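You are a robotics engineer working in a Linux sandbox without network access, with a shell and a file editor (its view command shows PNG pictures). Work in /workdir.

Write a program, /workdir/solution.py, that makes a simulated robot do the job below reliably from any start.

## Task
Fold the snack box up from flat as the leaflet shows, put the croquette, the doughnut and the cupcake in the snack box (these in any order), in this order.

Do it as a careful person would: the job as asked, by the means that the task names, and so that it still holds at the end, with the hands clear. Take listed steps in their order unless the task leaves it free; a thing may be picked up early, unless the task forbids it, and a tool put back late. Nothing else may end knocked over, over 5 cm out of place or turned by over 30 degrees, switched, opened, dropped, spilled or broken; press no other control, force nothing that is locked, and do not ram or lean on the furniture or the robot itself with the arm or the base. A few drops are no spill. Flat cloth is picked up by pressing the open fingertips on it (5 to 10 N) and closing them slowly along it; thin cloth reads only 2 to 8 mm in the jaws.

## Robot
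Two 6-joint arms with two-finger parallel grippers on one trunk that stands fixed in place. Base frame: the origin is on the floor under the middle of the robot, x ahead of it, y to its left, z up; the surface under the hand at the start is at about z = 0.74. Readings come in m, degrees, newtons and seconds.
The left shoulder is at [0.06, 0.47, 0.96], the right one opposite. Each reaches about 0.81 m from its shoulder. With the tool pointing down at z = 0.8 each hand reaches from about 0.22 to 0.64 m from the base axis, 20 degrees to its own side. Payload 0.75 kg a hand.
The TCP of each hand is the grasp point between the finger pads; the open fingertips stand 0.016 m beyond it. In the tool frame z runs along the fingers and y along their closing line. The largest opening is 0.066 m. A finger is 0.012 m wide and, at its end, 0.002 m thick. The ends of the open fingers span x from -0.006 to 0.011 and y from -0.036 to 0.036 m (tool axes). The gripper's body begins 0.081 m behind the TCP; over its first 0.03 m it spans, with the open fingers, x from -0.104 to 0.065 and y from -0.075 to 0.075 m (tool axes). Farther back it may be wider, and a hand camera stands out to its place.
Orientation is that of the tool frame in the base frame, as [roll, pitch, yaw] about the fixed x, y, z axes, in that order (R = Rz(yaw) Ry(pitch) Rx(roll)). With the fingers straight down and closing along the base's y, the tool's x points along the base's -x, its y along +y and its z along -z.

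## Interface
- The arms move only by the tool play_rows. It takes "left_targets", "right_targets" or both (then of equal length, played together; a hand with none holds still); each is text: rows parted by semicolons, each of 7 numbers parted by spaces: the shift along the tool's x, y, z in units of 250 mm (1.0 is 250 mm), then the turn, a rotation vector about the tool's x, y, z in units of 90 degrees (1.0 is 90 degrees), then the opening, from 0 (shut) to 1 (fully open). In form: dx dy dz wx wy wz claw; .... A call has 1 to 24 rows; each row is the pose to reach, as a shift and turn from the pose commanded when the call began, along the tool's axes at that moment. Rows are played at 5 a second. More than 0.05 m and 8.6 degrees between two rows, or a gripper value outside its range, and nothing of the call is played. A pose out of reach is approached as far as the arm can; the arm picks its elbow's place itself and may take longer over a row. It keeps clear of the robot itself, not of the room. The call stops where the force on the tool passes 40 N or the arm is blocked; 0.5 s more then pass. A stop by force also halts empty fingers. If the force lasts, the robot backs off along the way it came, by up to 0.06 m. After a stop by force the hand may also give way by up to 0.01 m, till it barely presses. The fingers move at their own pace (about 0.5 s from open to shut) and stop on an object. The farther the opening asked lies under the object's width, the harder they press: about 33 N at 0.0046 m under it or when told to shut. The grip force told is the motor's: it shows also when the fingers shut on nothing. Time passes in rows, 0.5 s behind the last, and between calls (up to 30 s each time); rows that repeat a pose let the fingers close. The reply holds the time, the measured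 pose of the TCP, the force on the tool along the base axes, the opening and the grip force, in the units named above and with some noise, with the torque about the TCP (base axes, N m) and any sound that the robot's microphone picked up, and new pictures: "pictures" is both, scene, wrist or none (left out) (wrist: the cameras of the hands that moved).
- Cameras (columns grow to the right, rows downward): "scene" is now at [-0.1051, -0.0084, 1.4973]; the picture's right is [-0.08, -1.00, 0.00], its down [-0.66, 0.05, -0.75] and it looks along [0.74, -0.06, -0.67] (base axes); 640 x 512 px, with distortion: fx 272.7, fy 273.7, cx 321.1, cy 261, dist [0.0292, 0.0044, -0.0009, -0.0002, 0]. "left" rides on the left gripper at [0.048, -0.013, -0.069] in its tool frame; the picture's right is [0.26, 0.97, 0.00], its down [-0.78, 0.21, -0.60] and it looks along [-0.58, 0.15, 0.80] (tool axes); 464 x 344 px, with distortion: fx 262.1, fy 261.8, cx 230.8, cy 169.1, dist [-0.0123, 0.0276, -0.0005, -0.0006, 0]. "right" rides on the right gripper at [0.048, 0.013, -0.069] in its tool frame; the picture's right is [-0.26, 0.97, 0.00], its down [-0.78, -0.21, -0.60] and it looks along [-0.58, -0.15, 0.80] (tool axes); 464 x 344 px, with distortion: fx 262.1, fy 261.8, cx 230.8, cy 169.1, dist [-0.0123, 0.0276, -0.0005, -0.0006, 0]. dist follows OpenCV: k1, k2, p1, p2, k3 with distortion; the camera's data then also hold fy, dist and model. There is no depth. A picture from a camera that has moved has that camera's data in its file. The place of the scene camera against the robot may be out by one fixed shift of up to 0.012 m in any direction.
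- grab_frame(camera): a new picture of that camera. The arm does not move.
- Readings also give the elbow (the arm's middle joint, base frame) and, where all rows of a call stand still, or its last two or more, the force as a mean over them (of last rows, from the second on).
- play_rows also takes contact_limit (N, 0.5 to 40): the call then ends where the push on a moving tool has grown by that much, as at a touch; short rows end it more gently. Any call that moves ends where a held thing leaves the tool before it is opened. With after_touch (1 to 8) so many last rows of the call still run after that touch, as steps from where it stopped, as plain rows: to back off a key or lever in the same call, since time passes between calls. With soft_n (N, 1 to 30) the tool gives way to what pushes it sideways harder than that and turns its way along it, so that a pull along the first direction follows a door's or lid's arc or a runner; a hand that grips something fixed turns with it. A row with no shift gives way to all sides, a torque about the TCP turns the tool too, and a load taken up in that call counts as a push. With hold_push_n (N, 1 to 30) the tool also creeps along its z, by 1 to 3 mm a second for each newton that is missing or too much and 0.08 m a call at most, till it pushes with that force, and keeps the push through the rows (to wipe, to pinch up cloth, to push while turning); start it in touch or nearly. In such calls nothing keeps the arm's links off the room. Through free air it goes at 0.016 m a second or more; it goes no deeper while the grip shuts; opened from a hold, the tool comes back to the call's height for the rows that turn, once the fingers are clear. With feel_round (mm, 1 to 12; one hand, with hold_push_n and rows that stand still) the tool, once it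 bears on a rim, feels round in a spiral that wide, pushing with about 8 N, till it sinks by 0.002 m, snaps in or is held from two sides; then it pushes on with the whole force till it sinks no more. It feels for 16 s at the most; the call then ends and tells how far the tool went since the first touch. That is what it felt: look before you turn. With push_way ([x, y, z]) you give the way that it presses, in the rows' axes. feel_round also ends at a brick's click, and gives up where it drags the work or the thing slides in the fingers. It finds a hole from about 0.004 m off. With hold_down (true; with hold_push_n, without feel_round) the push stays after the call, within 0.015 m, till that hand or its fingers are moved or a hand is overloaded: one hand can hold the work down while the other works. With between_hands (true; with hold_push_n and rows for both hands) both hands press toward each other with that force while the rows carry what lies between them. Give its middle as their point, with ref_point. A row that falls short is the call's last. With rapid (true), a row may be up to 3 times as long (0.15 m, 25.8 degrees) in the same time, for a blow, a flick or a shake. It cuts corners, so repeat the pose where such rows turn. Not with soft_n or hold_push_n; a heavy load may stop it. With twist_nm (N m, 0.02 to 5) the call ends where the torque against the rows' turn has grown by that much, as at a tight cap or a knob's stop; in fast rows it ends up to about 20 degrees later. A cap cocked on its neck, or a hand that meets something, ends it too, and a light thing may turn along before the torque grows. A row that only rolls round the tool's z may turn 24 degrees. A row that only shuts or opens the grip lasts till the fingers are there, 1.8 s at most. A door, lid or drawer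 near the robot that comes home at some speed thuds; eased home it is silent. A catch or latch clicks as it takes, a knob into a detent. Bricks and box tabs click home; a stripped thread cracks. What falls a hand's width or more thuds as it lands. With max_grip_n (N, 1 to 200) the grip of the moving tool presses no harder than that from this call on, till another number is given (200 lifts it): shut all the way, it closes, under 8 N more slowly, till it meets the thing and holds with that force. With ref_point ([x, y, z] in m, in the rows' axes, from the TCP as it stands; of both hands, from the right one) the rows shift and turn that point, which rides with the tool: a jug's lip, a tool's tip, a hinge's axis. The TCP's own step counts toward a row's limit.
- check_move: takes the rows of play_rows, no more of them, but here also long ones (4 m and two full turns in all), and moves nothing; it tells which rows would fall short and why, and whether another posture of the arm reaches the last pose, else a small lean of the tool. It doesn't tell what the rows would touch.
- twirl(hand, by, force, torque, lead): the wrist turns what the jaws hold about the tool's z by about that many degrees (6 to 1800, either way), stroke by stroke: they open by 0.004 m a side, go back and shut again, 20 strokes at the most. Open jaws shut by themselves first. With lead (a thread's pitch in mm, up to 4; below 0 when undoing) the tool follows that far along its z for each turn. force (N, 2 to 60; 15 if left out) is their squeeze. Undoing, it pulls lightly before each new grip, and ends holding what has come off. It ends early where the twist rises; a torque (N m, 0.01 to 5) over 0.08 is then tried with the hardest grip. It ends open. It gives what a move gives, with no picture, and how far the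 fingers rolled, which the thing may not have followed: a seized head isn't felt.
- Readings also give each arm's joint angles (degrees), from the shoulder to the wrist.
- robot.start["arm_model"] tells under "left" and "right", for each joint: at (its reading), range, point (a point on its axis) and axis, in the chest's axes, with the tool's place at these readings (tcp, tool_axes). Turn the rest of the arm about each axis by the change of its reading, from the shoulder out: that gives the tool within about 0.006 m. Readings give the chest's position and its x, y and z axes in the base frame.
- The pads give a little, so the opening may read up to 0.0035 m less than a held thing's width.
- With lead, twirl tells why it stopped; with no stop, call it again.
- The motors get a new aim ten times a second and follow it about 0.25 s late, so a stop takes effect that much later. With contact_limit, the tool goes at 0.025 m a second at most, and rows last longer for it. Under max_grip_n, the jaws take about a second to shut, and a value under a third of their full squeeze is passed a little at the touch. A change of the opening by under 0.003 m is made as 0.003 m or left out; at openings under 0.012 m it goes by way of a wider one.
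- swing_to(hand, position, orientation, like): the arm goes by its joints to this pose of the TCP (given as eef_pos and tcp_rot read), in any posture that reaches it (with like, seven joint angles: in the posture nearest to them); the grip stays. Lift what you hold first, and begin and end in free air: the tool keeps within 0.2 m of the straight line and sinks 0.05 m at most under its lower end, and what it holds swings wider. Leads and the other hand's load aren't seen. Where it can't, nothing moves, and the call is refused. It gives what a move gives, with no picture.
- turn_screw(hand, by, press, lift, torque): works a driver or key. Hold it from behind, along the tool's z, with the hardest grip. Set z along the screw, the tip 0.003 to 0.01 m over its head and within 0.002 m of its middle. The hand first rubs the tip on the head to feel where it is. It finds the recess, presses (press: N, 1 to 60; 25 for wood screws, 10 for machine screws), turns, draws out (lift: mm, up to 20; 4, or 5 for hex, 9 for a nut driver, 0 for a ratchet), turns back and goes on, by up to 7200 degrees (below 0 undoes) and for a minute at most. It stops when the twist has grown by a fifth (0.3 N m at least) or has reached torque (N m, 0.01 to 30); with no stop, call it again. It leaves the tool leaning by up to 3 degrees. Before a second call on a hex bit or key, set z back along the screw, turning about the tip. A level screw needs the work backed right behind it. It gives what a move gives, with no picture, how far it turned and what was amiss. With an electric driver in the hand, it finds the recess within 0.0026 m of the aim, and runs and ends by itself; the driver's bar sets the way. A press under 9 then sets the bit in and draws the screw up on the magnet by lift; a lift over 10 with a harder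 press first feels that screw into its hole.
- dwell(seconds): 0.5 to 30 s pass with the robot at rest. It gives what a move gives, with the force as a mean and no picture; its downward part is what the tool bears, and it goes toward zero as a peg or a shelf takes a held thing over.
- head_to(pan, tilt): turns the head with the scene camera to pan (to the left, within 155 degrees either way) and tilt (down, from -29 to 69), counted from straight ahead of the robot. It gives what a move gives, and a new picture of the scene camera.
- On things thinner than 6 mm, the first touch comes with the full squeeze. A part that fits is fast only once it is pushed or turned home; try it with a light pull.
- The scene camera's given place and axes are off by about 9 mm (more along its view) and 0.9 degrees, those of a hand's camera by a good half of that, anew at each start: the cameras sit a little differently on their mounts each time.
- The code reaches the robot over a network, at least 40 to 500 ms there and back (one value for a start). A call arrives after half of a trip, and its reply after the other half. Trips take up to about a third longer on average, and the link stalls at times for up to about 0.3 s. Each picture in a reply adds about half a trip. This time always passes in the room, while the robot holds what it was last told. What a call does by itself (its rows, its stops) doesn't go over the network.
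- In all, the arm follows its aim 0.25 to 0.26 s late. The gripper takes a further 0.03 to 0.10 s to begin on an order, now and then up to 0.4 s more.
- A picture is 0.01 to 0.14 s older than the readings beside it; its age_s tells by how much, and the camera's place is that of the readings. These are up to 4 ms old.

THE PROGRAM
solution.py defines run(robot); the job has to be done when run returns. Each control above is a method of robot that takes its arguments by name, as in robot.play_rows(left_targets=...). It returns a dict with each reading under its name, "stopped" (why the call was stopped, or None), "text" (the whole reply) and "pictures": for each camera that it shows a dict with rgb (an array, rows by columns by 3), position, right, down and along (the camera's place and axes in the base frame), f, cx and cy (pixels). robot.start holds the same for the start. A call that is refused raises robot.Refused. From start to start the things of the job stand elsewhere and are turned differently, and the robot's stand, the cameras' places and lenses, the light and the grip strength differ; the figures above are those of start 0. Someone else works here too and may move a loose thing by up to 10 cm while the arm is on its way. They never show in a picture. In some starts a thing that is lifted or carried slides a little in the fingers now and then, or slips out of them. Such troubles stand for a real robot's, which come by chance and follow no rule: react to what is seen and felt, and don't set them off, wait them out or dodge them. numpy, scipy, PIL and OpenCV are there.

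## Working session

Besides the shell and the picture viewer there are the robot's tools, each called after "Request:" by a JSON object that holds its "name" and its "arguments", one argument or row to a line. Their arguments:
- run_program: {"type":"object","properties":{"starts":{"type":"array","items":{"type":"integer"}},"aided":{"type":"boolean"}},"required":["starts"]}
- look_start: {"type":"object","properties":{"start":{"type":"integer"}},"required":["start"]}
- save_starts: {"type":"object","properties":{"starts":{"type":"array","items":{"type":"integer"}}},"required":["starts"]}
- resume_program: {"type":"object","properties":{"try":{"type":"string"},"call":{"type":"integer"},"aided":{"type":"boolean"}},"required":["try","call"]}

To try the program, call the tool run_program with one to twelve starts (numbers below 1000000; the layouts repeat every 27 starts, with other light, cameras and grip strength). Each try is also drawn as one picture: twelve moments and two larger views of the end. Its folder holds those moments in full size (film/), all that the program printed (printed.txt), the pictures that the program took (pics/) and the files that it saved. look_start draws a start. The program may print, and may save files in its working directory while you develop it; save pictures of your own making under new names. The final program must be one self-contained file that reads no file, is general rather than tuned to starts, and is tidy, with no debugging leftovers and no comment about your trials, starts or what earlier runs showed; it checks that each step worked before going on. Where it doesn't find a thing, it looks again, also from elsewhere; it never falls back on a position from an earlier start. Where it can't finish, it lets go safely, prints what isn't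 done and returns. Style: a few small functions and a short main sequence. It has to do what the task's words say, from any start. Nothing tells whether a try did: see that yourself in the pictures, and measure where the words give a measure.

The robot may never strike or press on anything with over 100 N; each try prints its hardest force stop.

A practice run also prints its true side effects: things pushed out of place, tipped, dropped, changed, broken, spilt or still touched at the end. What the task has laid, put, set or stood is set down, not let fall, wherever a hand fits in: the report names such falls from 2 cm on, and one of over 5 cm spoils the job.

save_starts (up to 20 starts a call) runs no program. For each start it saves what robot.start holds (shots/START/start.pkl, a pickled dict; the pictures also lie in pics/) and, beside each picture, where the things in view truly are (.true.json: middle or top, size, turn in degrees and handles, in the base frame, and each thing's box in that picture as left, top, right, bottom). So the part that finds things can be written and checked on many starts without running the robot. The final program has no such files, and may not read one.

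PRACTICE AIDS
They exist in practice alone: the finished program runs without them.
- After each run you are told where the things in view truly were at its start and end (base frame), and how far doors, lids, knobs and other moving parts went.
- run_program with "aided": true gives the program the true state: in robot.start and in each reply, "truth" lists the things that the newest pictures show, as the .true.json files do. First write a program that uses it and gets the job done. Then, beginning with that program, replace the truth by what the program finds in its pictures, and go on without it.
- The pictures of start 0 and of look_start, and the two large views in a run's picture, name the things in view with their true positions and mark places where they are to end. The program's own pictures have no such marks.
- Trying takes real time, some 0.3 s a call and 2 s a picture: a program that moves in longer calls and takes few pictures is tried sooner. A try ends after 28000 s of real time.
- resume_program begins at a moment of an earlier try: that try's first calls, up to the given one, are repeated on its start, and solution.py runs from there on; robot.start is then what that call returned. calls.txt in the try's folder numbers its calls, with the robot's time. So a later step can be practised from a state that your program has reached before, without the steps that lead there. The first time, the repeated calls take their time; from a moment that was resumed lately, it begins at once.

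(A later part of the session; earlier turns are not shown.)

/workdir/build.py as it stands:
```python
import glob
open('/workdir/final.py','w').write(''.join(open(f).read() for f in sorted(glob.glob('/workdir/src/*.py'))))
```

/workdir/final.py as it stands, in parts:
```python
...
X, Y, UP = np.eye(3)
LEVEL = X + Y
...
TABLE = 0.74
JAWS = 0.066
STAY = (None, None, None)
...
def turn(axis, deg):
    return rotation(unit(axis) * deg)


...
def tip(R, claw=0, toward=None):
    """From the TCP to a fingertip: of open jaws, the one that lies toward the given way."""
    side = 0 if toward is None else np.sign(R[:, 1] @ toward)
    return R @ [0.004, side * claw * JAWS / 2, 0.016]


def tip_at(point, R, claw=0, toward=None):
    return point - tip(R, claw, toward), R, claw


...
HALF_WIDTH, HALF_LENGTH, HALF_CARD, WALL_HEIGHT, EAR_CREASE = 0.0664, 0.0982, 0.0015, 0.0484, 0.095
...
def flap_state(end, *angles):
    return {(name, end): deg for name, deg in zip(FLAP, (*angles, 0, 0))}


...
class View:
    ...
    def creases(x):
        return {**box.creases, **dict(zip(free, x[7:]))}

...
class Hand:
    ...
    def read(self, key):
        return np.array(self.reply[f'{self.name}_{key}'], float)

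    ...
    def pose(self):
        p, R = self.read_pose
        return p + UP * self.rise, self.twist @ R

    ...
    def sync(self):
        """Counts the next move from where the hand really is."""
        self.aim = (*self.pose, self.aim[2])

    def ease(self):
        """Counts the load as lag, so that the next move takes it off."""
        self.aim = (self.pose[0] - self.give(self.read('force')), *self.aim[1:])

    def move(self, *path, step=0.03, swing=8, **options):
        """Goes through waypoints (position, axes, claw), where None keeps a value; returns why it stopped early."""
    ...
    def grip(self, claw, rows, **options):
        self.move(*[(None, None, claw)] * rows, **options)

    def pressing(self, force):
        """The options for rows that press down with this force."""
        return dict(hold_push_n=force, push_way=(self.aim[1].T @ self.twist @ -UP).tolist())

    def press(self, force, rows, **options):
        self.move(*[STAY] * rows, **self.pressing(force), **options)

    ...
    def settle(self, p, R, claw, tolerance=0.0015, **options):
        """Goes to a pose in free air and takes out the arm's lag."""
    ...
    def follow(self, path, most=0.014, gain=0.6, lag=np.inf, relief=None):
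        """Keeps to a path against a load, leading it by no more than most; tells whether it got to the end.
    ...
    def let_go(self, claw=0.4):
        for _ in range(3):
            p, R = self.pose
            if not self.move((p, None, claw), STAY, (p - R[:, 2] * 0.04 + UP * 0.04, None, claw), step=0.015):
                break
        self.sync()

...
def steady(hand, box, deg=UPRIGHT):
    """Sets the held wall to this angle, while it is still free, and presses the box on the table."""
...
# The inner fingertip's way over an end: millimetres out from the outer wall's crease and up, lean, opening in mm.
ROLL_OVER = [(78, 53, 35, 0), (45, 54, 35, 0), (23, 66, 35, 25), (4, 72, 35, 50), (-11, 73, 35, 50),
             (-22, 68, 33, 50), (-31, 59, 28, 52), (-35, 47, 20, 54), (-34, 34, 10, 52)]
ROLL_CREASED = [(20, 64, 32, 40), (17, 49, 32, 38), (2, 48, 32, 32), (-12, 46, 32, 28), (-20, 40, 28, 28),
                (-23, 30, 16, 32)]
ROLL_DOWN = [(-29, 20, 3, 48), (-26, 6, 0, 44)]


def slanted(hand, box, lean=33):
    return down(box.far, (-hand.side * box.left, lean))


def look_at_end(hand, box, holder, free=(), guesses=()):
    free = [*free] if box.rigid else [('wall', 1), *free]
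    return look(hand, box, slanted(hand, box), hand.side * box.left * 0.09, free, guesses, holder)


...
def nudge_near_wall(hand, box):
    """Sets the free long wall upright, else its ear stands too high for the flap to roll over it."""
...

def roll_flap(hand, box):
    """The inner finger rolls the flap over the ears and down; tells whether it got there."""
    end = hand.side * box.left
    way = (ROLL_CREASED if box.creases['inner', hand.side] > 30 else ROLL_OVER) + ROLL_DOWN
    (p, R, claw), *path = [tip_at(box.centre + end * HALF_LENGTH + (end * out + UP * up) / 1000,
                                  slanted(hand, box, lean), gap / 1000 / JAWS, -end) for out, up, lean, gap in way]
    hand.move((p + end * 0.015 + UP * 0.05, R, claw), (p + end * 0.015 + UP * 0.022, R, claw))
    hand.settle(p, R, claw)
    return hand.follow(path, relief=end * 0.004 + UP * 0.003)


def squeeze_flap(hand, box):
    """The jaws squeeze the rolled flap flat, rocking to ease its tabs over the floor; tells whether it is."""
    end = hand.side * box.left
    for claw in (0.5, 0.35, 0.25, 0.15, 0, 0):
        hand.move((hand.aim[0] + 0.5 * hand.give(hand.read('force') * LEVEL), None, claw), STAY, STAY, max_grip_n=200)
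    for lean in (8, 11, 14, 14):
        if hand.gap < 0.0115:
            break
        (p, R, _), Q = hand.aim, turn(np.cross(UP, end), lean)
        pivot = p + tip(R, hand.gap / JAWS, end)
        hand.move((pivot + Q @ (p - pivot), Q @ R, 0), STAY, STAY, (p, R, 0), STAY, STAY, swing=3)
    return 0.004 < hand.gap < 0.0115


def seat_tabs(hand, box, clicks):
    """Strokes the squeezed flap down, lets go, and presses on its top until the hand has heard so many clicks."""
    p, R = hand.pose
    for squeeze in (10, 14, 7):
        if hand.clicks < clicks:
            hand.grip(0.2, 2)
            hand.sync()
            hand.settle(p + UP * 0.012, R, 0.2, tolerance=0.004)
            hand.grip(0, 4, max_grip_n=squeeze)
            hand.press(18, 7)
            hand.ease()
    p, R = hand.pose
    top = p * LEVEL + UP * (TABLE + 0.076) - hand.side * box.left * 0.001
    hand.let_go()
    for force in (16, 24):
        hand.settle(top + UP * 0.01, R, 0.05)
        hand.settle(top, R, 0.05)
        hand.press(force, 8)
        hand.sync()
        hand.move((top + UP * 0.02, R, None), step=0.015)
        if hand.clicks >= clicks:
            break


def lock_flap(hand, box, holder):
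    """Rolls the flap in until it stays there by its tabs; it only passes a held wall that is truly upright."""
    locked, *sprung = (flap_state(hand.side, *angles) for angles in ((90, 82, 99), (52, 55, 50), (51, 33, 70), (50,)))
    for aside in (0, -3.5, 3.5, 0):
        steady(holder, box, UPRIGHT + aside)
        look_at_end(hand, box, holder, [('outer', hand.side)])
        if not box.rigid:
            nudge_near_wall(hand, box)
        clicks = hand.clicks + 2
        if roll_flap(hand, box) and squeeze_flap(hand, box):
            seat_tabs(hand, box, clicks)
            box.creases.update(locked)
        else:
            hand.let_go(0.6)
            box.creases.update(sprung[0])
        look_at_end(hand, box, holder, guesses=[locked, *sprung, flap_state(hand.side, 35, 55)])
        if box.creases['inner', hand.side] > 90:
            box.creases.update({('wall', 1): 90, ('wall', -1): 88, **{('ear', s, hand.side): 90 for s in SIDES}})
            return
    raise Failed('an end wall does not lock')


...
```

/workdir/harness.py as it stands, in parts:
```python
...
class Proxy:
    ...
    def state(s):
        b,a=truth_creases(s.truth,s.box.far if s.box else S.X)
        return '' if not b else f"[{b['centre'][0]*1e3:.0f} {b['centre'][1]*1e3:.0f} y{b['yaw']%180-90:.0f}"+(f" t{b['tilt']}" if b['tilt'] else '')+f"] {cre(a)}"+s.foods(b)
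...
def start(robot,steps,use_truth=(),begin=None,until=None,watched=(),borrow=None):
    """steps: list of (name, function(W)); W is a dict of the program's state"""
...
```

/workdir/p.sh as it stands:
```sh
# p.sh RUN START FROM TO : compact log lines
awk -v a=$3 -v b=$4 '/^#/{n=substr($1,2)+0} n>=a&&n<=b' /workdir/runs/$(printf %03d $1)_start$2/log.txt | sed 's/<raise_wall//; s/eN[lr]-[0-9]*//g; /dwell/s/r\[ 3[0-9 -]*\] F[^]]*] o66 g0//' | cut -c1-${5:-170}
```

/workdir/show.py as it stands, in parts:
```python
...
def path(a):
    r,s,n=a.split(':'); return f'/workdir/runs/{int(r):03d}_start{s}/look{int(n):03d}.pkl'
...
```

```bash
cd /workdir && python3 - <<'E'
s=open('src/e_ends.py').read()
a=s.index('def seat_tabs'); b=s.index("def lock_flap")
s=s[:a]+'''def stroke_flap(hand, clicks):
    """The jaws stroke the squeezed flap down with a light grip, until the hand has heard so many clicks."""
    p, R = hand.pose
    for squeeze in (10, 14, 7):
        if hand.clicks < clicks:
            hand.grip(0.2, 2)
            hand.sync()
            hand.settle(p + UP * 0.012, R, 0.2, tolerance=0.004)
            hand.grip(0, 4, max_grip_n=squeeze)
            hand.press(18, 7)
            hand.ease()


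def press_flap(hand, box):
    """Lets go and presses the tabs fully home from above; tries again where the tips slide off the narrow top."""
    p, R = hand.pose
    hand.let_go(0.6)
    for out in (0.002, 0.006, -0.002):
        top = p * LEVEL + UP * (TABLE + 0.076) + hand.side * box.left * out
        hand.settle(top + UP * 0.01, R, 0.05, tolerance=0.003)
        hand.settle(top, R, 0.05)
        hand.press(17, 8)
        hand.sync()
        borne = hand.pose[0][2] > TABLE + 0.059
        hand.move((hand.aim[0] * LEVEL + UP * (TABLE + 0.1), R, None), step=0.015)
        if borne:
            break


'''+s[b:]
s=s.replace("            seat_tabs(hand, box, clicks)\n","            stroke_flap(hand, clicks)\n            press_flap(hand, box)\n")
open('src/e_ends.py','w').write(s)
E
python3 build.py
cat > solution.py <<'E'
import sys; sys.path.insert(0,'/workdir')
import harness as H, final as S, numpy as np
from final import *
def a(W):
    R,box,L=W['R'],W['box'],W['L']; P=W['robot']; P.box=box; P.p('start',P.state(),R.pose[0],R.gap)
    box.creases.update(flap_state(-1,52,55,50)); box.creases['wall',1]=88; box.creases['wall',-1]=85
    lock_flap(R,box,L)
def run(robot): H.start(robot,[('a',a)],begin='a',borrow='/workdir/runs/079_start1002/ck_289.pkl',watched=('roll_flap','squeeze_flap','steady'))
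E
```

```text
(no output)
```

Request:
{"name": "resume_program", "arguments": {
  "try": "078_start1002",
  "call": 385,
  "aided": true
}}

```text
start 1002: the program ran to its end; ended at 927 s after 201 calls; force stops 0; side effects: snack box front is still touched; picture: runs/082_start1002/film.png
truly, at the start (base frame, m): snack box middle [0.355, 0.101, 0.741], turned 69.0 degrees; croquette middle [0.458, -0.357, 0.759], turned -43.0 degrees; snack box inside top [0.351, 0.103, 0.743], turned 69.0 degrees; doughnut middle [0.4, -0.419, 0.756], turned -43.0 degrees; cupcake middle [0.34, -0.483, 0.763], turned -43.0 degrees; snack box left wall top middle [0.301, -0.039, 0.741], turned to 0.0 degrees (shut 90.0, open 0.0); snack box left outer wall middle [0.311, -0.013, 0.741], turned to 0.0 degrees (shut 90.0, open 0.0); snack box left inner wall middle [0.292, -0.064, 0.741], turned to 0.0 degrees (shut 90.0, open 0.0); snack box left back ear middle [0.227, 0.017, 0.741], turned to 0.0 degrees (shut 90.0, open 0.0); snack box left front ear middle [0.394, -0.047, 0.741], turned to 0.0 degrees (shut 90.0, open 0.0); cake tray middle [0.4, -0.419, 0.746], turned -43.0 degrees; snack box back wall middle [0.27, 0.134, 0.741], turned to 0.0 degrees (shut 90.0, open 0.0); snack box front wall middle [0.44, 0.069, 0.741], turned to 0.0 degrees (shut 90.0, open 0.0); snack box right outer wall middle [0.399, 0.216, 0.741], turned to 0.0 degrees (shut 90.0, open 0.0); snack box right back ear middle [0.316, 0.249, 0.741], turned to 0.0 degrees (shut 90.0, open 0.0); snack box right front ear middle [0.483, 0.186, 0.741], turned to 0.0 degrees (shut 90.0, open 0.0)
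truly, at the end (base frame, m): snack box middle [0.397, 0.081, 0.742], turned 90.0 degrees; croquette middle [0.458, -0.357, 0.759], turned -43.0 degrees; snack box inside top [0.393, 0.081, 0.743], turned 90.0 degrees; doughnut middle [0.4, -0.419, 0.756], turned -43.0 degrees; cupcake middle [0.34, -0.483, 0.763], turned -43.0 degrees; snack box front wall middle [0.465, 0.082, 0.766], turned to 85.8 degrees (shut 90.0, open 0.0); snack box right front ear middle [0.465, 0.206, 0.764], turned to 0.2 degrees (shut 90.0, open 0.0); snack box right outer wall middle [0.397, 0.204, 0.742], turned to 0.5 degrees (shut 90.0, open 0.0); snack box back wall middle [0.328, 0.081, 0.766], turned to 85.1 degrees (shut 90.0, open 0.0); snack box left inner wall middle [0.397, -0.022, 0.789], turned to 76.1 degrees (shut 90.0, open 0.0); snack box left wall top middle [0.397, -0.046, 0.783], turned to 44.7 degrees (shut 90.0, open 0.0); snack box right wall top middle [0.397, 0.231, 0.742], turned to 0.8 degrees (shut 90.0, open 0.0); snack box left outer wall middle [0.397, -0.032, 0.761], turned to 52.1 degrees (shut 90.0, open 0.0); snack box left back ear middle [0.358, -0.017, 0.767], turned to 83.5 degrees (shut 90.0, open 0.0); snack box right inner wall middle [0.397, 0.258, 0.743], turned to 0.9 degrees (shut 90.0, open 0.0); snack box right back ear middle [0.326, 0.205, 0.764], turned to -4.6 degrees (shut 90.0, open 0.0)
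truly, parts that move: snack box left wall top turns from 90 (shut) to 0 (open) degrees: 0 at the start, 0 to 98.6 on the way, 44.7 at the end; snack box left outer wall turns from 90 (shut) to 0 (open) degrees: 0 at the start, 0 to 90.4 on the way, 52.1 at the end; snack box left inner wall turns from 90 (shut) to 0 (open) degrees: 0 at the start, 0 to 126.6 on the way, 76.1 at the end; snack box left back ear turns from 90 (shut) to 0 (open) degrees: 0 at the start, 0 to 108.1 on the way, 83.5 at the end; snack box left front ear turns from 90 (shut) to 0 (open) degrees: 0 at the start, 0 to 0 on the way, 0 at the end; snack box back wall turns from 90 (shut) to 0 (open) degrees: 0 at the start, 0 to 92.2 on the way, 85.1 at the end; snack box front wall turns from 90 (shut) to 0 (open) degrees: 0 at the start, 0 to 92 on the way, 85.8 at the end; snack box right outer wall turns from 90 (shut) to 0 (open) degrees: 0 at the start, 0 to 2.5 on the way, 0.5 at the end
```

```bash
cd /workdir && cat runs/082_start1002/out.txt | cut -c1-170; ./p.sh 82 1002 300 330 150
```

```text
start [392 80 y0] F86 N85 or51 sr54 ir64 eNl-5 eNr83 [ 0.3 -0.1  0.8] 0.0659
  held 88.8 true 86.4
 look#293 d[ 3 -6] y-0 dz1 w[-1. -0.6] q0.79 F82/86 or50/51
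  roll_flap #312 1.0 o45 [396 82 y0] F86 N84 or57 sr44 ir64 eNl-5 eNr84
  squeeze_flap #322 0.0 o36 [396 80 y0 t2] F88 N82 or58 sr22 ir88 eNl-5 eNr82
 look#325 d[ 2 -7] y0 dz-6 w[-0. 0.] q0.79 F91/86
  held 84.3 true 82.2
  roll_flap #350 1.0 o45 [396 82 y0] F82 N82 or85 sr48 ir86 eNl-5 eNr89
 ! #351 712s squeeze_flap:986<lock_flap r[394 -11 25] F[-2 -3 -1] o32 g6 [395 79 y0 t1] F82 N82 or87 sr39 ir105 eNl-5 eNr89 stopped in row 3 (right hand): the held thing 
  squeeze_flap #361 0.0 o21 [396 80 y0 t2] F84 N84 ol2 or90 sr34 ir127 eNl-5 eNr90
  held 91.3 true 88.1
  roll_flap #387 1.0 o45 [390 79 y-1] F89 N88 or87 sr57 ir97 eNl-5 eNr89
 ! #391 779s squeeze_flap:986<lock_flap r[391 -22 20] F[-1 -1 0] o10 g1 [391 80 y-1] F89 N87 or90 sr67 ir112 eNl-5 eNr90 stopped in row 3 (right hand): the held thing lef
  squeeze_flap #394 1.0 o8 [391 79 y-1] F89 N86 or90 sr69 ir111 eNl-5 eNr90
 look#424 d[ 3 -5] y0 dz1 w[-1. -0.2] q0.76 
  held 88.1 true 85.8
 look#428 d[ 4 -5] y0 dz2 w[-1.3 -0.5] q0.75 F80/86 or52/52
  roll_flap #448 1.0 o45 [394 81 y0] F86 N86 or88 sr60 ir97 eNl-5 eNr89
 ! #452 872s squeeze_flap:986<lock_flap r[398 -21 19] F[-1 0 0] o10 g3 [394 81 y-1] F86 N86 or90 sr67 ir112 eNl-5 eNr90 stopped in row 3 (right hand): the held thing left
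  squeeze_flap #455 1.0 o8 [394 81 y-1] F86 N86 or90 sr68 ir112 eNl-5 eNr90
 look#488 d[ 5 -1] y-1 dz2 w[2.7 1.7] q0.74 
 look#490 d[ 4 -5] y-0 dz4 w[-0.6 0.3] q0.73 
FAILED a an end wall does not lock [397 81 y0] F86 N85 or52 sr45 ir76 eNl-5 eNr84
#300 626s nudge_near_wall:967<lock_flap r[292 -1 104] F[ 0 1 -3] o0 g5 [396 83 y0] F86 N85 or51 sr54 ir64  eNr83 
#301 628s roll_flap:977<lock_flap r[396 -87 85] F[-2 -1 1] o40 g0 [396 83 y0] F86 N85 or51 sr54 ir64  eNr83 
#302 629s settle:521<roll_flap r[398 -77 63] F[-3 -3 0] o40 g0 [396 83 y0] F86 N85 or51 sr54 ir64  eNr83 
#303 630s settle:526<roll_flap r[399 -68 65] F[-3 -2 1] o40 g0 [396 83 y0] F86 N85 or51 sr54 ir64  eNr83 
#304 630s settle:526<roll_flap r[399 -68 65] F[-2 -2 1] o40 g0 [396 83 y0] F86 N85 or51 sr54 ir64  eNr83 
#305 631s settle:526<roll_flap r[400 -68 65] F[0 0 1] o40 g0 [396 83 y0] F86 N85 or51 sr54 ir64  eNr83 
#306 633s follow:535<roll_flap r[400 -66 53] F[-3 -4 5] o37 g0 [396 83 y0] F86 N85 or52 sr58 ir62  eNr84 
#307 634s follow:535<roll_flap r[404 -47 57] F[-3 -5 7] o32 g1 [396 83 y0] F86 N86 or65 sr61 ir57  eNr100 
#308 636s follow:535<roll_flap r[404 -33 56] F[-1 -3 7] o29 g1 [396 83 y0] F86 N92 or75 sr64 ir56  eNr108 
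#309 638s follow:535<roll_flap r[403 -23 53] F[-2 -4 10] o29 g6 [396 83 y0] F86 N92 or77 sr51 ir74  eNr107 
#310 640s follow:535<roll_flap r[402 -15 48] F[ 1 -1 12] o38 g11 [396 83 y0] F86 N92 or78 sr38 ir88  eNr104 
#311 641s follow:535<roll_flap r[394 -26 20] F[-4 -5 2] o48 g0 [396 82 y0] F86 N85 or52 sr44 ir64  eNr83 
#312 643s follow:535<roll_flap r[400 -23 19] F[-5 -7 4] o45 g0 [396 82 y0] F86 N84 or57 sr44 ir64  eNr84 
>>   roll_flap #312 1.0 o45 [396 82 y0] F86 N84 or57 sr44 ir64  eNr84
#313 644s squeeze_flap:986<lock_flap r[400 -24 19] F[4 2 7] o36 g20 [396 82 y0] F86 N84 or61 sr23 ir86  eNr84 
#314 646s squeeze_flap:986<lock_flap r[400 -23 19] F[-4 -5 3] o36 g32 [396 82 y0] F86 N84 or62 sr20 ir88  eNr84 
#315 647s squeeze_flap:986<lock_flap r[400 -24 19] F[4 3 7] o36 g32 [396 82 y0] F86 N84 or61 sr20 ir88  eNr84 
#316 648s squeeze_flap:986<lock_flap r[400 -24 19] F[-5 -3 2] o36 g31 [396 82 y0] F86 N84 or61 sr20 ir88  eNr84 
#317 649s squeeze_flap:986<lock_flap r[400 -24 19] F[4 4 5] o36 g32 [396 82 y0] F86 N84 or61 sr20 ir89  eNr84 
#318 650s squeeze_flap:986<lock_flap r[400 -24 19] F[-4 -3 2] o36 g32 [396 82 y0] F86 N84 or61 sr20 ir89  eNr84 
#319 653s squeeze_flap:992<lock_flap r[400 -26 19] F[-4 -5 4] o36 g31 [396 82 y0 t1] F87 N83 or59 sr20 ir90  eNr84 
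#320 656s squeeze_flap:992<lock_flap r[401 -27 20] F[-6 -8 5] o36 g31 [396 81 y0 t1] F88 N82 or59 sr21 ir90  eNr83 
#321 660s squeeze_flap:992<lock_flap r[402 -28 21] F[ -8 -10 7] o36 g32 [396 81 y0 t2] F88 N82 or58 sr22 ir88  eNr83 
#322 663s squeeze_flap:992<lock_flap r[401 -29 21] F[-7 -9 6] o36 g31 [396 80 y0 t2] F88 N82 or58 sr22 ir88  eNr82 
>>   squeeze_flap #322 0.0 o36 [396 80 y0 t2] F88 N82 or58 sr22 ir88  eNr82
#323 665s let_go:549<lock_flap r[400 -30 83] F[ 0 0 -2] o40 g0 [396 81 y0] F86 N82 or52 sr36 ir57  eNr82 
#324 667s view:559<look r[328 -75 137] F[ 2 4 -1] o66 g0 [396 81 y0] F86 N82 or52 sr36 ir57  eNr82 
#325 668s view:560<look r[327 -75 137] F[ 2 3 -1] o66 g0 [396 81 y0] F86 N82 or52 sr36 ir57  eNr82 
>>  look#325 d[ 2 -7] y0 dz-6 w[-0. 0.] q0.79 F91/86
#326 676s steady:866<lock_flap l[460 99 27] F[ 0 0 11] o2 g33 [396 81 y0] F82 N82 or52 sr36 ir57  eNr82 
#327 678s steady:868<lock_flap l[460 99 27] F[ 0 -1 9] o2 g33 [396 81 y0] F82 N82 or52 sr36 ir57  eNr82 
>>   held 84.3 true 82.2
#328 679s view:559<look r[326 -79 140] F[ 0 0 -3] o66 g0 [396 81 y0] F82 N82 or52 sr36 ir57  eNr82 
#329 680s view:560<look r[327 -79 140] F[ 0 0 -2] o66 g0 [396 81 y0] F82 N82 or52 sr36 ir57  eNr82 
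>>  look#329 d[-1 -2] y0 dz-6 w[0.8 0.5] q0.80 F87/82 or48/52
#330 683s nudge_near_wall:964<lock_flap r[292 6 145] F[-2 -3 0] o0 g26 [396 81 y0] F82 N82 or52 sr36 ir57  eNr82 
```

```bash
cd /workdir && ./p.sh 82 1002 441 482 130
```

```text
#441 856s follow:535<roll_flap r[403 -68 53] F[-3 -3 2] o37 g0 [394 81 y0] F86 N85 or51 sr45 ir76  eNr83 
#442 857s follow:535<roll_flap r[407 -47 58] F[-3 -4 6] o31 g0 [394 81 y0] F86 N87 or66 sr49 ir72  eNr102 
#443 859s follow:535<roll_flap r[407 -30 55] F[-2 -2 7] o29 g2 [394 81 y0] F86 N90 or71 sr50 ir71  eNr106 
#444 861s follow:535<roll_flap r[408 -23 52] F[-3 -5 12] o29 g6 [394 81 y0] F86 N92 or80 sr46 ir79  eNr108 
#445 862s follow:535<roll_flap r[408 -16 48] F[-2 -3 14] o31 g3 [394 81 y0] F86 N92 or88 sr36 ir92  eNr107 
#446 864s follow:542<roll_flap r[408 -16 48] F[7 6 8] o31 g4 [394 81 y0] F86 N92 or88 sr36 ir92  eNr107 
#447 865s follow:535<roll_flap r[397 -25 28] F[-3 -3 2] o48 g1 [394 81 y0] F86 N86 or88 sr59 ir98  eNr89 
#448 866s follow:535<roll_flap r[399 -22 19] F[-4 -5 4] o45 g0 [394 81 y0] F86 N86 or88 sr60 ir97  eNr89 
>>   roll_flap #448 1.0 o45 [394 81 y0] F86 N86 or88 sr60 ir97  eNr89
#449 868s squeeze_flap:986<lock_flap r[399 -20 19] F[2 3 7] o33 g0 [394 81 y0] F86 N86 or88 sr60 ir102  eNr89 
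#450 869s squeeze_flap:986<lock_flap r[398 -18 19] F[-2 -2 2] o23 g1 [394 80 y0] F86 N86 or89 sr61 ir106  eNr90 
#451 870s squeeze_flap:986<lock_flap r[398 -18 19] F[2 4 5] o17 g2 [394 80 y0] F86 N86 or89 sr62 ir108  eNr90 
#452 872s squeeze_flap:986<lock_flap r[398 -21 19] F[-1 0 0] o10 g3 [394 81 y-1] F86 N86 or90 sr67 ir112  eNr90 stopped in row 3 (
#453 872s squeeze_flap:986<lock_flap r[398 -21 19] F[3 1 8] o10 g2 [394 81 y-1] F86 N86 or90 sr67 ir112  eNr90 
#454 874s squeeze_flap:986<lock_flap r[398 -21 20] F[-3 -2 5] o8 g30 [394 81 y-1] F86 N86 or90 sr68 ir112  eNr90 
#455 875s squeeze_flap:986<lock_flap r[398 -21 20] F[1 2 2] o8 g29 [394 81 y-1] F86 N86 or90 sr68 ir112  eNr90 
>>   squeeze_flap #455 1.0 o8 [394 81 y-1] F86 N86 or90 sr68 ir112  eNr90
#456 876s stroke_flap:1001<lock_flap r[397 -21 19] F[1 2 1] o14 g0 [394 81 y-1] F86 N86 or90 sr67 ir109  eNr90 
#457 877s settle:521<stroke_flap r[396 -23 20] F[ 5 6 -3] o14 g1 [394 81 y-1] F86 N86 or90 sr68 ir112  eNr90 
#458 878s settle:526<stroke_flap r[396 -21 28] F[ 4 7 -2] o14 g1 [394 81 y-1] F86 N86 or90 sr66 ir110  eNr90 
#459 879s settle:526<stroke_flap r[395 -23 29] F[ 1 3 -2] o14 g2 [394 81 y-1] F86 N86 or90 sr67 ir113  eNr90 
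#460 880s settle:526<stroke_flap r[396 -22 31] F[ 1 2 -3] o14 g1 [394 81 y-1] F86 N86 or90 sr66 ir111  eNr90 
#461 882s stroke_flap:1004<lock_flap r[396 -21 32] F[0 1 0] o9 g9 [395 81 y0 t1] F86 N86 or90 sr68 ir112  eNr90 
#462 884s stroke_flap:1005<lock_flap r[403 -19 23] F[ -7 -10 12] o10 g10 [397 83 y0] F86 N86 or90 sr68 ir112  eNr90 
#463 886s stroke_flap:1001<lock_flap r[403 -19 22] F[-1 -2 0] o13 g0 [397 83 y0] F86 N86 or90 sr68 ir110  eNr90 
#464 887s settle:521<stroke_flap r[401 -20 21] F[2 4 0] o13 g0 [397 83 y0] F86 N86 or90 sr68 ir110  eNr90 
#465 887s settle:526<stroke_flap r[395 -21 22] F[ 4 7 -2] o14 g2 [397 83 y0] F86 N86 or90 sr69 ir111  eNr90 
#466 888s settle:526<stroke_flap r[393 -21 28] F[ 3 6 -4] o14 g1 [396 82 y0 t1] F86 N86 or90 sr68 ir112  eNr90 
#467 889s settle:526<stroke_flap r[394 -20 33] F[ 3 5 -2] o13 g0 [396 82 y0 t1] F87 N86 or90 sr67 ir110  eNr90 
#468 891s stroke_flap:1004<lock_flap r[395 -20 34] F[4 8 0] o9 g12 [397 82 y0 t1] F87 N86 or90 sr68 ir112  eNr90 
#469 893s stroke_flap:1005<lock_flap r[399 -18 26] F[-8 -8 14] o9 g13 [398 84 y0] F86 N86 or90 sr68 ir112  eNr90 
#470 895s stroke_flap:1001<lock_flap r[399 -19 26] F[-2 -2 -1] o13 g1 [398 84 y0] F86 N86 or90 sr68 ir109  eNr90 
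#471 896s settle:521<stroke_flap r[398 -20 22] F[-4 -4 2] o13 g1 [398 84 y0] F86 N86 or90 sr70 ir109  eNr90 
#472 896s settle:526<stroke_flap r[396 -22 22] F[-1 2 -2] o13 g2 [397 82 y0] F86 N86 or90 sr70 ir110  eNr90 
#473 897s settle:526<stroke_flap r[395 -23 25] F[ 1 5 -3] o13 g1 [396 81 y0 t1] F87 N86 or90 sr70 ir110  eNr90 
#474 898s settle:526<stroke_flap r[398 -22 29] F[ 2 5 -3] o13 g1 [396 81 y0 t1] F87 N86 or90 sr69 ir109  eNr90 
#475 900s stroke_flap:1004<lock_flap r[398 -21 29] F[3 7 0] o9 g19 [396 81 y0 t1] F87 N86 or90 sr69 ir111  eNr90 
#476 902s stroke_flap:1005<lock_flap r[401 -19 27] F[ -9 -12 19] o9 g20 [399 83 y0] F87 N86 or90 sr70 ir110  eNr90 
#477 904s let_go:549<press_flap r[388 -38 94] F[ 0 0 -2] o40 g0 [397 81 y0] F86 N85 or52 sr44 ir76  eNr83 
#478 906s settle:521<press_flap r[405 -18 99] F[-3 -5 0] o25 g0 [397 81 y0] F86 N85 or52 sr44 ir76  eNr83 
#479 906s settle:526<press_flap r[404 -20 88] F[ 0 -1 1] o13 g0 [397 81 y0] F86 N85 or52 sr44 ir76  eNr83 
#480 907s settle:526<press_flap r[402 -21 83] F[1 0 0] o3 g0 [397 81 y0] F86 N85 or52 sr44 ir76  eNr83 
#481 908s settle:521<press_flap r[401 -22 75] F[0 0 2] o3 g0 [397 81 y0] F86 N85 or52 sr44 ir76  eNr83 
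#482 909s settle:526<press_flap r[400 -24 69] F[-4 -4 1] o3 g0 [397 81 y0] F86 N85 or52 sr44 ir76  eNr83 
```

```bash
cd /workdir && grep -n " 875\.\| 874\.\| 876\." runs/082_start1002/calls.txt; cat > solution.py <<'E'
import sys; sys.path.insert(0,'/workdir')
import harness as H, final as S, numpy as np
from final import *
def a(W):
    hand,box,L=W['R'],W['box'],W['L']; P=W['robot']; P.box=box; P.p('start',P.state(),hand.pose[0],hand.gap)
    end=hand.side*box.left
    hand.press(10,4)
    for lean in (-5,-10,-15,-20,-25):
        if lean==-5: (p,R,_)=hand.aim; pivot=p+tip(R)
        Q=turn(np.cross(UP,end),lean)
        hand.move((pivot+Q@(p-pivot),Q@R,0),STAY,STAY,swing=3,max_grip_n=200)
        P.p(lean,hand.pose[0]*1e3,hand.read('force'),hand.gap*1e3,P.state())
    hand.move((p,R,0),STAY,STAY,swing=3)
    P.p(0,hand.pose[0]*1e3,hand.read('force'),hand.gap*1e3,P.state())
def run(robot): H.start(robot,[('a',a)],begin='a',borrow='/workdir/runs/079_start1002/ck_289.pkl')
E
```

```text
551:551 875.0 s play_rows
552:552 876.4 s play_rows
```

Request:
{"name": "resume_program", "arguments": {
  "try": "082_start1002",
  "call": 551,
  "aided": true
}}

```text
start 1002: the program ran to its end; ended at 885 s after 7 calls; force stops 0; side effects: snack box front is still touched; snack box left side is still touched; snack box left inner is still touched; picture: runs/083_start1002/film.png
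truly, at the start (base frame, m): snack box middle [0.355, 0.101, 0.741], turned 69.0 degrees; croquette middle [0.458, -0.357, 0.759], turned -43.0 degrees; snack box inside top [0.351, 0.103, 0.743], turned 69.0 degrees; doughnut middle [0.4, -0.419, 0.756], turned -43.0 degrees; cupcake middle [0.34, -0.483, 0.763], turned -43.0 degrees; snack box left wall top middle [0.301, -0.039, 0.741], turned to 0.0 degrees (shut 90.0, open 0.0); snack box left outer wall middle [0.311, -0.013, 0.741], turned to 0.0 degrees (shut 90.0, open 0.0); snack box left inner wall middle [0.292, -0.064, 0.741], turned to 0.0 degrees (shut 90.0, open 0.0); snack box left back ear middle [0.227, 0.017, 0.741], turned to 0.0 degrees (shut 90.0, open 0.0); snack box left front ear middle [0.394, -0.047, 0.741], turned to 0.0 degrees (shut 90.0, open 0.0); cake tray middle [0.4, -0.419, 0.746], turned -43.0 degrees; snack box back wall middle [0.27, 0.134, 0.741], turned to 0.0 degrees (shut 90.0, open 0.0); snack box front wall middle [0.44, 0.069, 0.741], turned to 0.0 degrees (shut 90.0, open 0.0); snack box right outer wall middle [0.399, 0.216, 0.741], turned to 0.0 degrees (shut 90.0, open 0.0); snack box right back ear middle [0.316, 0.249, 0.741], turned to 0.0 degrees (shut 90.0, open 0.0); snack box right front ear middle [0.483, 0.186, 0.741], turned to 0.0 degrees (shut 90.0, open 0.0)
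truly, at the end (base frame, m): snack box middle [0.394, 0.08, 0.742], turned 90.0 degrees; croquette middle [0.458, -0.357, 0.759], turned -43.0 degrees; snack box inside top [0.39, 0.08, 0.744], turned 90.0 degrees; doughnut middle [0.4, -0.419, 0.756], turned -43.0 degrees; cupcake middle [0.34, -0.483, 0.763], turned -43.0 degrees; snack box left outer wall middle [0.395, -0.018, 0.766], turned to 89.3 degrees (shut 90.0, open 0.0); snack box left inner wall middle [0.395, -0.009, 0.769], turned to 106.6 degrees (shut 90.0, open 0.0); snack box front wall middle [0.462, 0.081, 0.766], turned to 85.6 degrees (shut 90.0, open 0.0); snack box left wall top middle [0.395, -0.016, 0.791], turned to 66.5 degrees (shut 90.0, open 0.0); snack box left front ear middle [0.434, -0.015, 0.767], turned to 89.5 degrees (shut 90.0, open 0.0); snack box left back ear middle [0.356, -0.015, 0.767], turned to 89.5 degrees (shut 90.0, open 0.0); snack box right front ear middle [0.461, 0.205, 0.766], turned to 0.2 degrees (shut 90.0, open 0.0); snack box back wall middle [0.326, 0.08, 0.767], turned to 86.0 degrees (shut 90.0, open 0.0); snack box right outer wall middle [0.393, 0.203, 0.744], turned to 0.5 degrees (shut 90.0, open 0.0); snack box right wall top middle [0.393, 0.23, 0.744], turned to 0.8 degrees (shut 90.0, open 0.0); snack box right inner wall middle [0.393, 0.257, 0.745], turned to 0.9 degrees (shut 90.0, open 0.0)
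truly, parts that move: snack box left wall top turns from 90 (shut) to 0 (open) degrees: 0 at the start, 0 to 69.8 on the way, 66.5 at the end; snack box left outer wall turns from 90 (shut) to 0 (open) degrees: 0 at the start, 0 to 90.6 on the way, 89.3 at the end; snack box left inner wall turns from 90 (shut) to 0 (open) degrees: 0 at the start, 0 to 126.6 on the way, 106.6 at the end; snack box left back ear turns from 90 (shut) to 0 (open) degrees: 0 at the start, 0 to 108.1 on the way, 89.5 at the end; snack box left front ear turns from 90 (shut) to 0 (open) degrees: 0 at the start, 0 to 99.6 on the way, 89.5 at the end; snack box back wall turns from 90 (shut) to 0 (open) degrees: 0 at the start, 0 to 92.2 on the way, 86 at the end; snack box front wall turns from 90 (shut) to 0 (open) degrees: 0 at the start, 0 to 92 on the way, 85.6 at the end; snack box right outer wall turns from 90 (shut) to 0 (open) degrees: 0 at the start, 0 to 2.5 on the way, 0.5 at the end
```

```bash
cd /workdir && ./p.sh 83 1002 0 999 150 | grep -v '^>>'
```

```text
#290 876s r[398 -21 20] F[-4 -5 12] o8 g30 [394 81 y0] F86 N86 or90 sr68 ir112 eFr90 eNr90 
#291 878s r[398 -20 20] F[ -7 -10 13] o8 g30 [395 81 y0] F86 N86 or90 sr68 ir112 eFr90 eNr90 
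#292 879s r[399 -18 21] F[ -9 -14 16] o9 g32 [395 82 y0] F86 N86 or90 sr68 ir112 eFr90 eNr90 
#293 880s r[400 -18 21] F[-6 -9 14] o9 g32 [395 82 y0] F86 N86 or91 sr68 ir112 eFr90 eNr90 right hand out of reach, approached as far as the arm can: 
#294 881s r[400 -18 21] F[-4 -7 11] o9 g32 [396 82 y0] F86 N86 or91 sr68 ir112 eFr90 eNr90 right hand out of reach, approached as far as the arm can: 
#295 882s r[400 -18 21] F[-1 -4 10] o10 g32 [396 82 y0] F86 N86 or91 sr68 ir112 eFr90 eNr90 right hand out of reach, approached as far as the arm can:
#296 885s r[399 -21 18] F[ 7 10 7] o15 g32 [394 80 y0] F86 N86 or89 sr66 ir107 eFr90 eNr90 
```

```bash
cd /workdir && python3 - <<'E'
s=open('src/e_ends.py').read()
a=s.index('ROLL_OVER = '); b=s.index("def slanted")
s=s[:a]+'''ROLL_OVER = [(78, 53, 35, 0), (45, 54, 35, 0), (23, 66, 35, 25), (4, 72, 35, 50), (-11, 73, 35, 50),
             (-22, 68, 33, 50), (-31, 59, 28, 52), (-35, 47, 20, 54), (-34, 34, 10, 52), (-29, 20, 3, 48),
             (-26, 6, 0, 44)]
PROP_UP = [(40, 62, 50, 50), (5, 60, 50, 50), (-15, 60, 50, 50), (-28, 60, 50, 50), (-34, 60, 50, 50),
           (-22, 48, 50, 30)]
ROLL_DOWN = [(-25, 43, 35, 34), (-28, 32, 18, 34), (-29, 20, 3, 34), (-26, 6, 0, 31)]


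'''+s[b:]
a=s.index('def roll_flap'); b=s.index("def squeeze_flap")
s=s[:a]+'''def roll_flap(hand, box):
    """The inner finger rolls the flap over the ears and down; tells whether it got there.

    A flap that has sprung back before is propped up instead and pressed on its ridge, to crease its top anew.
    """
    def poses(way):
        return [tip_at(box.centre + end * HALF_LENGTH + (end * out + UP * up) / 1000, slanted(hand, box, lean),
                       gap / 1000 / JAWS, -end) for out, up, lean, gap in way]

    end, creased = hand.side * box.left, box.creases['inner', hand.side] > 30
    (p, R, claw), *path = poses(PROP_UP if creased else ROLL_OVER)
    hand.move((p + end * 0.015 + UP * 0.05, R, claw), (p + end * 0.015 + UP * 0.022, R, claw))
    hand.settle(p, R, claw)
    if creased and hand.follow(path):
        hand.press(18, 22)
        hand.ease()
        path = poses(ROLL_DOWN)
    return hand.follow(path, relief=end * 0.004 + UP * 0.003)


'''+s[b:]
open('src/e_ends.py','w').write(s)
E
python3 build.py
cat > solution.py <<'E'
import sys; sys.path.insert(0,'/workdir')
import harness as H, final as S, numpy as np
from final import *
def a(W):
    hand,box,holder=W['R'],W['box'],W['L']; P=W['robot']; P.box=box; P.p('start',P.state())
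    box.creases.update(flap_state(-1,52,55,50)); box.creases['wall',1]=88; box.creases['wall',-1]=85
    steady(holder,box); look_at_end(hand,box,holder,[('outer',-1)]); nudge_near_wall(hand,box)
    if roll_flap(hand,box) and squeeze_flap(hand,box):
        stroke_flap(hand,2); press_flap(hand,box)
def run(robot): H.start(robot,[('a',a)],begin='a',borrow='/workdir/runs/079_start1002/ck_289.pkl')
E
tail -2 runs/082_start1002/calls.txt
```

```text
585 926.0 s play_rows
586 926.8 s play_rows
```

Request:
{"name": "resume_program", "arguments": {
  "try": "082_start1002",
  "call": 586,
  "aided": true
}}

```text
start 1002: the program ran to its end; ended at 991 s after 36 calls; force stops 0; side effects: snack box is still touched; snack box front is still touched; snack box left side is still touched; snack box left roll is still touched; snack box left inner is still touched; picture: runs/084_start1002/film.png
truly, at the start (base frame, m): snack box middle [0.355, 0.101, 0.741], turned 69.0 degrees; croquette middle [0.458, -0.357, 0.759], turned -43.0 degrees; snack box inside top [0.351, 0.103, 0.743], turned 69.0 degrees; doughnut middle [0.4, -0.419, 0.756], turned -43.0 degrees; cupcake middle [0.34, -0.483, 0.763], turned -43.0 degrees; snack box left wall top middle [0.301, -0.039, 0.741], turned to 0.0 degrees (shut 90.0, open 0.0); snack box left outer wall middle [0.311, -0.013, 0.741], turned to 0.0 degrees (shut 90.0, open 0.0); snack box left inner wall middle [0.292, -0.064, 0.741], turned to 0.0 degrees (shut 90.0, open 0.0); snack box left back ear middle [0.227, 0.017, 0.741], turned to 0.0 degrees (shut 90.0, open 0.0); snack box left front ear middle [0.394, -0.047, 0.741], turned to 0.0 degrees (shut 90.0, open 0.0); cake tray middle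 [0.4, -0.419, 0.746], turned -43.0 degrees; snack box back wall middle [0.27, 0.134, 0.741], turned to 0.0 degrees (shut 90.0, open 0.0); snack box front wall middle [0.44, 0.069, 0.741], turned to 0.0 degrees (shut 90.0, open 0.0); snack box right outer wall middle [0.399, 0.216, 0.741], turned to 0.0 degrees (shut 90.0, open 0.0); snack box right back ear middle [0.316, 0.249, 0.741], turned to 0.0 degrees (shut 90.0, open 0.0); snack box right front ear middle [0.483, 0.186, 0.741], turned to 0.0 degrees (shut 90.0, open 0.0)
truly, at the end (base frame, m): snack box middle [0.397, 0.082, 0.742], turned 90.0 degrees; snack box inside top [0.393, 0.082, 0.743], turned 90.0 degrees; doughnut middle [0.4, -0.419, 0.756], turned -43.0 degrees; cupcake middle [0.34, -0.483, 0.763], turned -43.0 degrees; snack box left outer wall middle [0.397, -0.026, 0.764], turned to 67.3 degrees (shut 90.0, open 0.0); snack box front wall middle [0.465, 0.082, 0.766], turned to 86.1 degrees (shut 90.0, open 0.0); snack box left inner wall middle [0.397, -0.013, 0.789], turned to 107.7 degrees (shut 90.0, open 0.0); snack box left wall top middle [0.397, -0.036, 0.789], turned to 12.9 degrees (shut 90.0, open 0.0); snack box left back ear middle [0.358, -0.008, 0.766], turned to 99.6 degrees (shut 90.0, open 0.0); snack box right front ear middle [0.465, 0.206, 0.764], turned to 0.2 degrees (shut 90.0, open 0.0); snack box back wall middle [0.329, 0.082, 0.766], turned to 87.0 degrees (shut 90.0, open 0.0); snack box right outer wall middle [0.397, 0.204, 0.742], turned to 0.6 degrees (shut 90.0, open 0.0); snack box right wall top middle [0.397, 0.232, 0.742], turned to 0.8 degrees (shut 90.0, open 0.0); snack box right inner wall middle [0.397, 0.259, 0.743], turned to 0.8 degrees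 (shut 90.0, open 0.0); snack box right back ear middle [0.327, 0.206, 0.764], turned to -4.5 degrees (shut 90.0, open 0.0); snack box leaflet middle [0.658, 0.023, 0.873], turned -90.0 degrees
truly, parts that move: snack box left wall top turns from 90 (shut) to 0 (open) degrees: 0 at the start, 0 to 70 on the way, 12.9 at the end; snack box left outer wall turns from 90 (shut) to 0 (open) degrees: 0 at the start, 0 to 90.1 on the way, 67.3 at the end; snack box left inner wall turns from 90 (shut) to 0 (open) degrees: 0 at the start, 0 to 112.9 on the way, 107.7 at the end; snack box left back ear turns from 90 (shut) to 0 (open) degrees: 0 at the start, 0 to 99.6 on the way, 99.6 at the end; snack box left front ear turns from 90 (shut) to 0 (open) degrees: 0 at the start, 0 to 0 on the way, 0 at the end; snack box back wall turns from 90 (shut) to 0 (open) degrees: 0 at the start, 0 to 92 on the way, 87 at the end; snack box front wall turns from 90 (shut) to 0 (open) degrees: 0 at the start, 0 to 86.9 on the way, 86.1 at the end; snack box right outer wall turns from 90 (shut) to 0 (open) degrees: 0 at the start, 0 to 0.6 on the way, 0.6 at the end
```

```bash
cd /workdir && ./p.sh 84 1002 302 999 130 | grep -v '^>>\|settle' | sed 's/<lock_flap//; s/:[0-9]*//'
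```

```text
#306 953s follow<roll_flap r[406 -60 47] F[-2 -2 2] o50 g0 [401 85 y0] F86 N85 or51 sr45 ir76  eNr83 
#307 955s follow<roll_flap r[408 -39 48] F[-3 -3 2] o50 g0 [401 85 y0] F86 N85 or52 sr45 ir76  eNr84 
#308 956s follow<roll_flap r[407 -25 49] F[-3 -3 1] o50 g0 [401 85 y0] F86 N85 or54 sr45 ir75  eNr86 
#309 957s follow<roll_flap r[407 -20 49] F[-2 -2 2] o50 g0 [401 85 y0] F86 N85 or54 sr45 ir75  eNr84 
#310 958s follow<roll_flap r[408 -20 48] F[-1 -3 4] o48 g7 [401 85 y0] F86 N85 or56 sr41 ir80  eNr84 
#311 963s roll_flap r[411 -12 36] F[-5 -6 18] o50 g7 [401 86 y0] F86 N86 or56 sr33 ir90  eNr85 
#312 965s follow<roll_flap r[401 -39 37] F[5 4 0] o45 g6 [399 84 y0] F86 N86 or28 sr40 ir87  eNr78 
#313 967s follow<roll_flap r[400 -26 42] F[-3 -4 2] o44 g4 [398 84 y0] F86 N85 or52 sr35 ir88  eNr96 
#314 969s follow<roll_flap r[402 -18 33] F[-4 -6 3] o43 g5 [398 84 y0] F86 N85 or64 sr35 ir86  eNr86 
#315 971s follow<roll_flap r[404 -18 20] F[-1 -2 4] o40 g6 [398 84 y0] F86 N85 or64 sr38 ir84  eNr86 
#316 972s squeeze_flap r[404 -18 20] F[0 0 9] o37 g31 [398 84 y0] F86 N85 or66 sr16 ir104  eNr86 
#317 973s squeeze_flap r[405 -18 20] F[1 0 8] o37 g32 [398 84 y0] F86 N85 or66 sr16 ir104  eNr86 
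#318 974s squeeze_flap r[405 -18 20] F[0 0 8] o37 g31 [398 84 y0] F86 N85 or66 sr16 ir105  eNr86 
#319 976s squeeze_flap r[405 -18 20] F[ 0 -1 7] o37 g32 [398 84 y0] F86 N85 or66 sr16 ir105  eNr86 
#320 977s squeeze_flap r[405 -18 20] F[1 4 7] o37 g31 [398 84 y0] F86 N85 or65 sr16 ir105  eNr86 
#321 978s squeeze_flap r[405 -18 20] F[-2 -5 2] o37 g32 [398 84 y0] F86 N85 or65 sr16 ir105  eNr86 
#322 981s squeeze_flap r[405 -18 20] F[-4 -5 3] o37 g31 [398 84 y0] F86 N86 or65 sr15 ir106  eNr91 
#323 984s squeeze_flap r[404 -19 20] F[-4 -4 2] o37 g31 [398 83 y0] F86 N87 or66 sr14 ir107  eNr99 
#324 987s squeeze_flap r[404 -19 20] F[-6 -7 5] o37 g31 [397 83 y0] F86 N86 or67 sr14 ir107  eNr99 
#325 991s squeeze_flap r[404 -20 19] F[-5 -6 3] o37 g29 [397 82 y0] F86 N87 or67 sr13 ir108  eNr100 
```

```bash
cd /workdir; cat > solution.py <<'E'
import sys; sys.path.insert(0,'/workdir')
import harness as H, final as S, numpy as np
from final import *
def a(W):
    hand,box,L=W['R'],W['box'],W['L']; P=W['robot']; P.box=box; P.p('start',P.state(),hand.pose[0],hand.gap)
    end=hand.side*box.left
    p,R=hand.pose; pivot=p+tip(R)
    for up in (0.02,0.032):
        def at(lean,claw): 
            Q=turn(np.cross(UP,end),lean); return tip_at(pivot+UP*up,Q@R,0)[:2]+(claw,)
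        hand.grip(0.19,2); hand.sync()
        hand.settle(*at(8,0.19),tolerance=0.004)
        hand.grip(0,4,max_grip_n=200)
        hand.press(12,5)
        for lean in (3,-2,-6,-10):
            hand.move(at(lean,0),STAY,STAY,swing=3,**hand.pressing(14))
        if hand.clicks: break
def run(robot): H.start(robot,[('a',a)],begin='a',borrow='/workdir/runs/079_start1002/ck_289.pkl')
E
```

```text
(no output)
```

Request:
{"name": "resume_program", "arguments": {
  "try": "082_start1002",
  "call": 551,
  "aided": true
}}

```text
start 1002: the program ran to its end; ended at 900 s after 19 calls; force stops 0; side effects: snack box front is still touched; snack box left side is still touched; snack box left inner is still touched; picture: runs/085_start1002/film.png
truly, at the start (base frame, m): snack box middle [0.355, 0.101, 0.741], turned 69.0 degrees; croquette middle [0.458, -0.357, 0.759], turned -43.0 degrees; snack box inside top [0.351, 0.103, 0.743], turned 69.0 degrees; doughnut middle [0.4, -0.419, 0.756], turned -43.0 degrees; cupcake middle [0.34, -0.483, 0.763], turned -43.0 degrees; snack box left wall top middle [0.301, -0.039, 0.741], turned to 0.0 degrees (shut 90.0, open 0.0); snack box left outer wall middle [0.311, -0.013, 0.741], turned to 0.0 degrees (shut 90.0, open 0.0); snack box left inner wall middle [0.292, -0.064, 0.741], turned to 0.0 degrees (shut 90.0, open 0.0); snack box left back ear middle [0.227, 0.017, 0.741], turned to 0.0 degrees (shut 90.0, open 0.0); snack box left front ear middle [0.394, -0.047, 0.741], turned to 0.0 degrees (shut 90.0, open 0.0); cake tray middle [0.4, -0.419, 0.746], turned -43.0 degrees; snack box back wall middle [0.27, 0.134, 0.741], turned to 0.0 degrees (shut 90.0, open 0.0); snack box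 front wall middle [0.44, 0.069, 0.741], turned to 0.0 degrees (shut 90.0, open 0.0); snack box right outer wall middle [0.399, 0.216, 0.741], turned to 0.0 degrees (shut 90.0, open 0.0); snack box right back ear middle [0.316, 0.249, 0.741], turned to 0.0 degrees (shut 90.0, open 0.0); snack box right front ear middle [0.483, 0.186, 0.741], turned to 0.0 degrees (shut 90.0, open 0.0)
truly, at the end (base frame, m): snack box middle [0.401, 0.083, 0.741], turned 91.0 degrees; snack box inside top [0.397, 0.083, 0.743], turned 91.0 degrees; doughnut middle [0.4, -0.419, 0.756], turned -43.0 degrees; cupcake middle [0.34, -0.483, 0.763], turned -43.0 degrees; snack box left wall top middle [0.404, -0.011, 0.79], turned to 76.0 degrees (shut 90.0, open 0.0); snack box left inner wall middle [0.403, -0.008, 0.767], turned to 104.4 degrees (shut 90.0, open 0.0); snack box left outer wall middle [0.404, -0.015, 0.766], turned to 90.5 degrees (shut 90.0, open 0.0); snack box front wall middle [0.469, 0.085, 0.766], turned to 86.5 degrees (shut 90.0, open 0.0); snack box left back ear middle [0.365, -0.013, 0.767], turned to 90.0 degrees (shut 90.0, open 0.0); snack box right front ear middle [0.467, 0.209, 0.764], turned to 0.2 degrees (shut 90.0, open 0.0); snack box back wall middle [0.333, 0.082, 0.766], turned to 85.5 degrees (shut 90.0, open 0.0); snack box right outer wall middle [0.399, 0.206, 0.742], turned to 0.5 degrees (shut 90.0, open 0.0); snack box right wall top middle [0.398, 0.233, 0.742], turned to 0.8 degrees (shut 90.0, open 0.0); snack box right inner wall middle [0.398, 0.26, 0.743], turned to 0.9 degrees (shut 90.0, open 0.0); snack box right back ear middle [0.328, 0.206, 0.764], turned to -4.6 degrees (shut 90.0, open 0.0); snack box leaflet middle [0.658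, 0.023, 0.873], turned -90.0 degrees
truly, parts that move: snack box left wall top turns from 90 (shut) to 0 (open) degrees: 0 at the start, 0 to 76 on the way, 76 at the end; snack box left outer wall turns from 90 (shut) to 0 (open) degrees: 0 at the start, 0 to 90.5 on the way, 90.5 at the end; snack box left inner wall turns from 90 (shut) to 0 (open) degrees: 0 at the start, 0 to 114.9 on the way, 104.4 at the end; snack box left back ear turns from 90 (shut) to 0 (open) degrees: 0 at the start, 0 to 90 on the way, 90 at the end; snack box left front ear turns from 90 (shut) to 0 (open) degrees: 0 at the start, 0 to 0 on the way, 0 at the end; snack box back wall turns from 90 (shut) to 0 (open) degrees: 0 at the start, 0 to 86 on the way, 85.5 at the end; snack box front wall turns from 90 (shut) to 0 (open) degrees: 0 at the start, 0 to 88.5 on the way, 86.5 at the end; snack box right outer wall turns from 90 (shut) to 0 (open) degrees: 0 at the start, 0 to 0.5 on the way, 0.5 at the end
```

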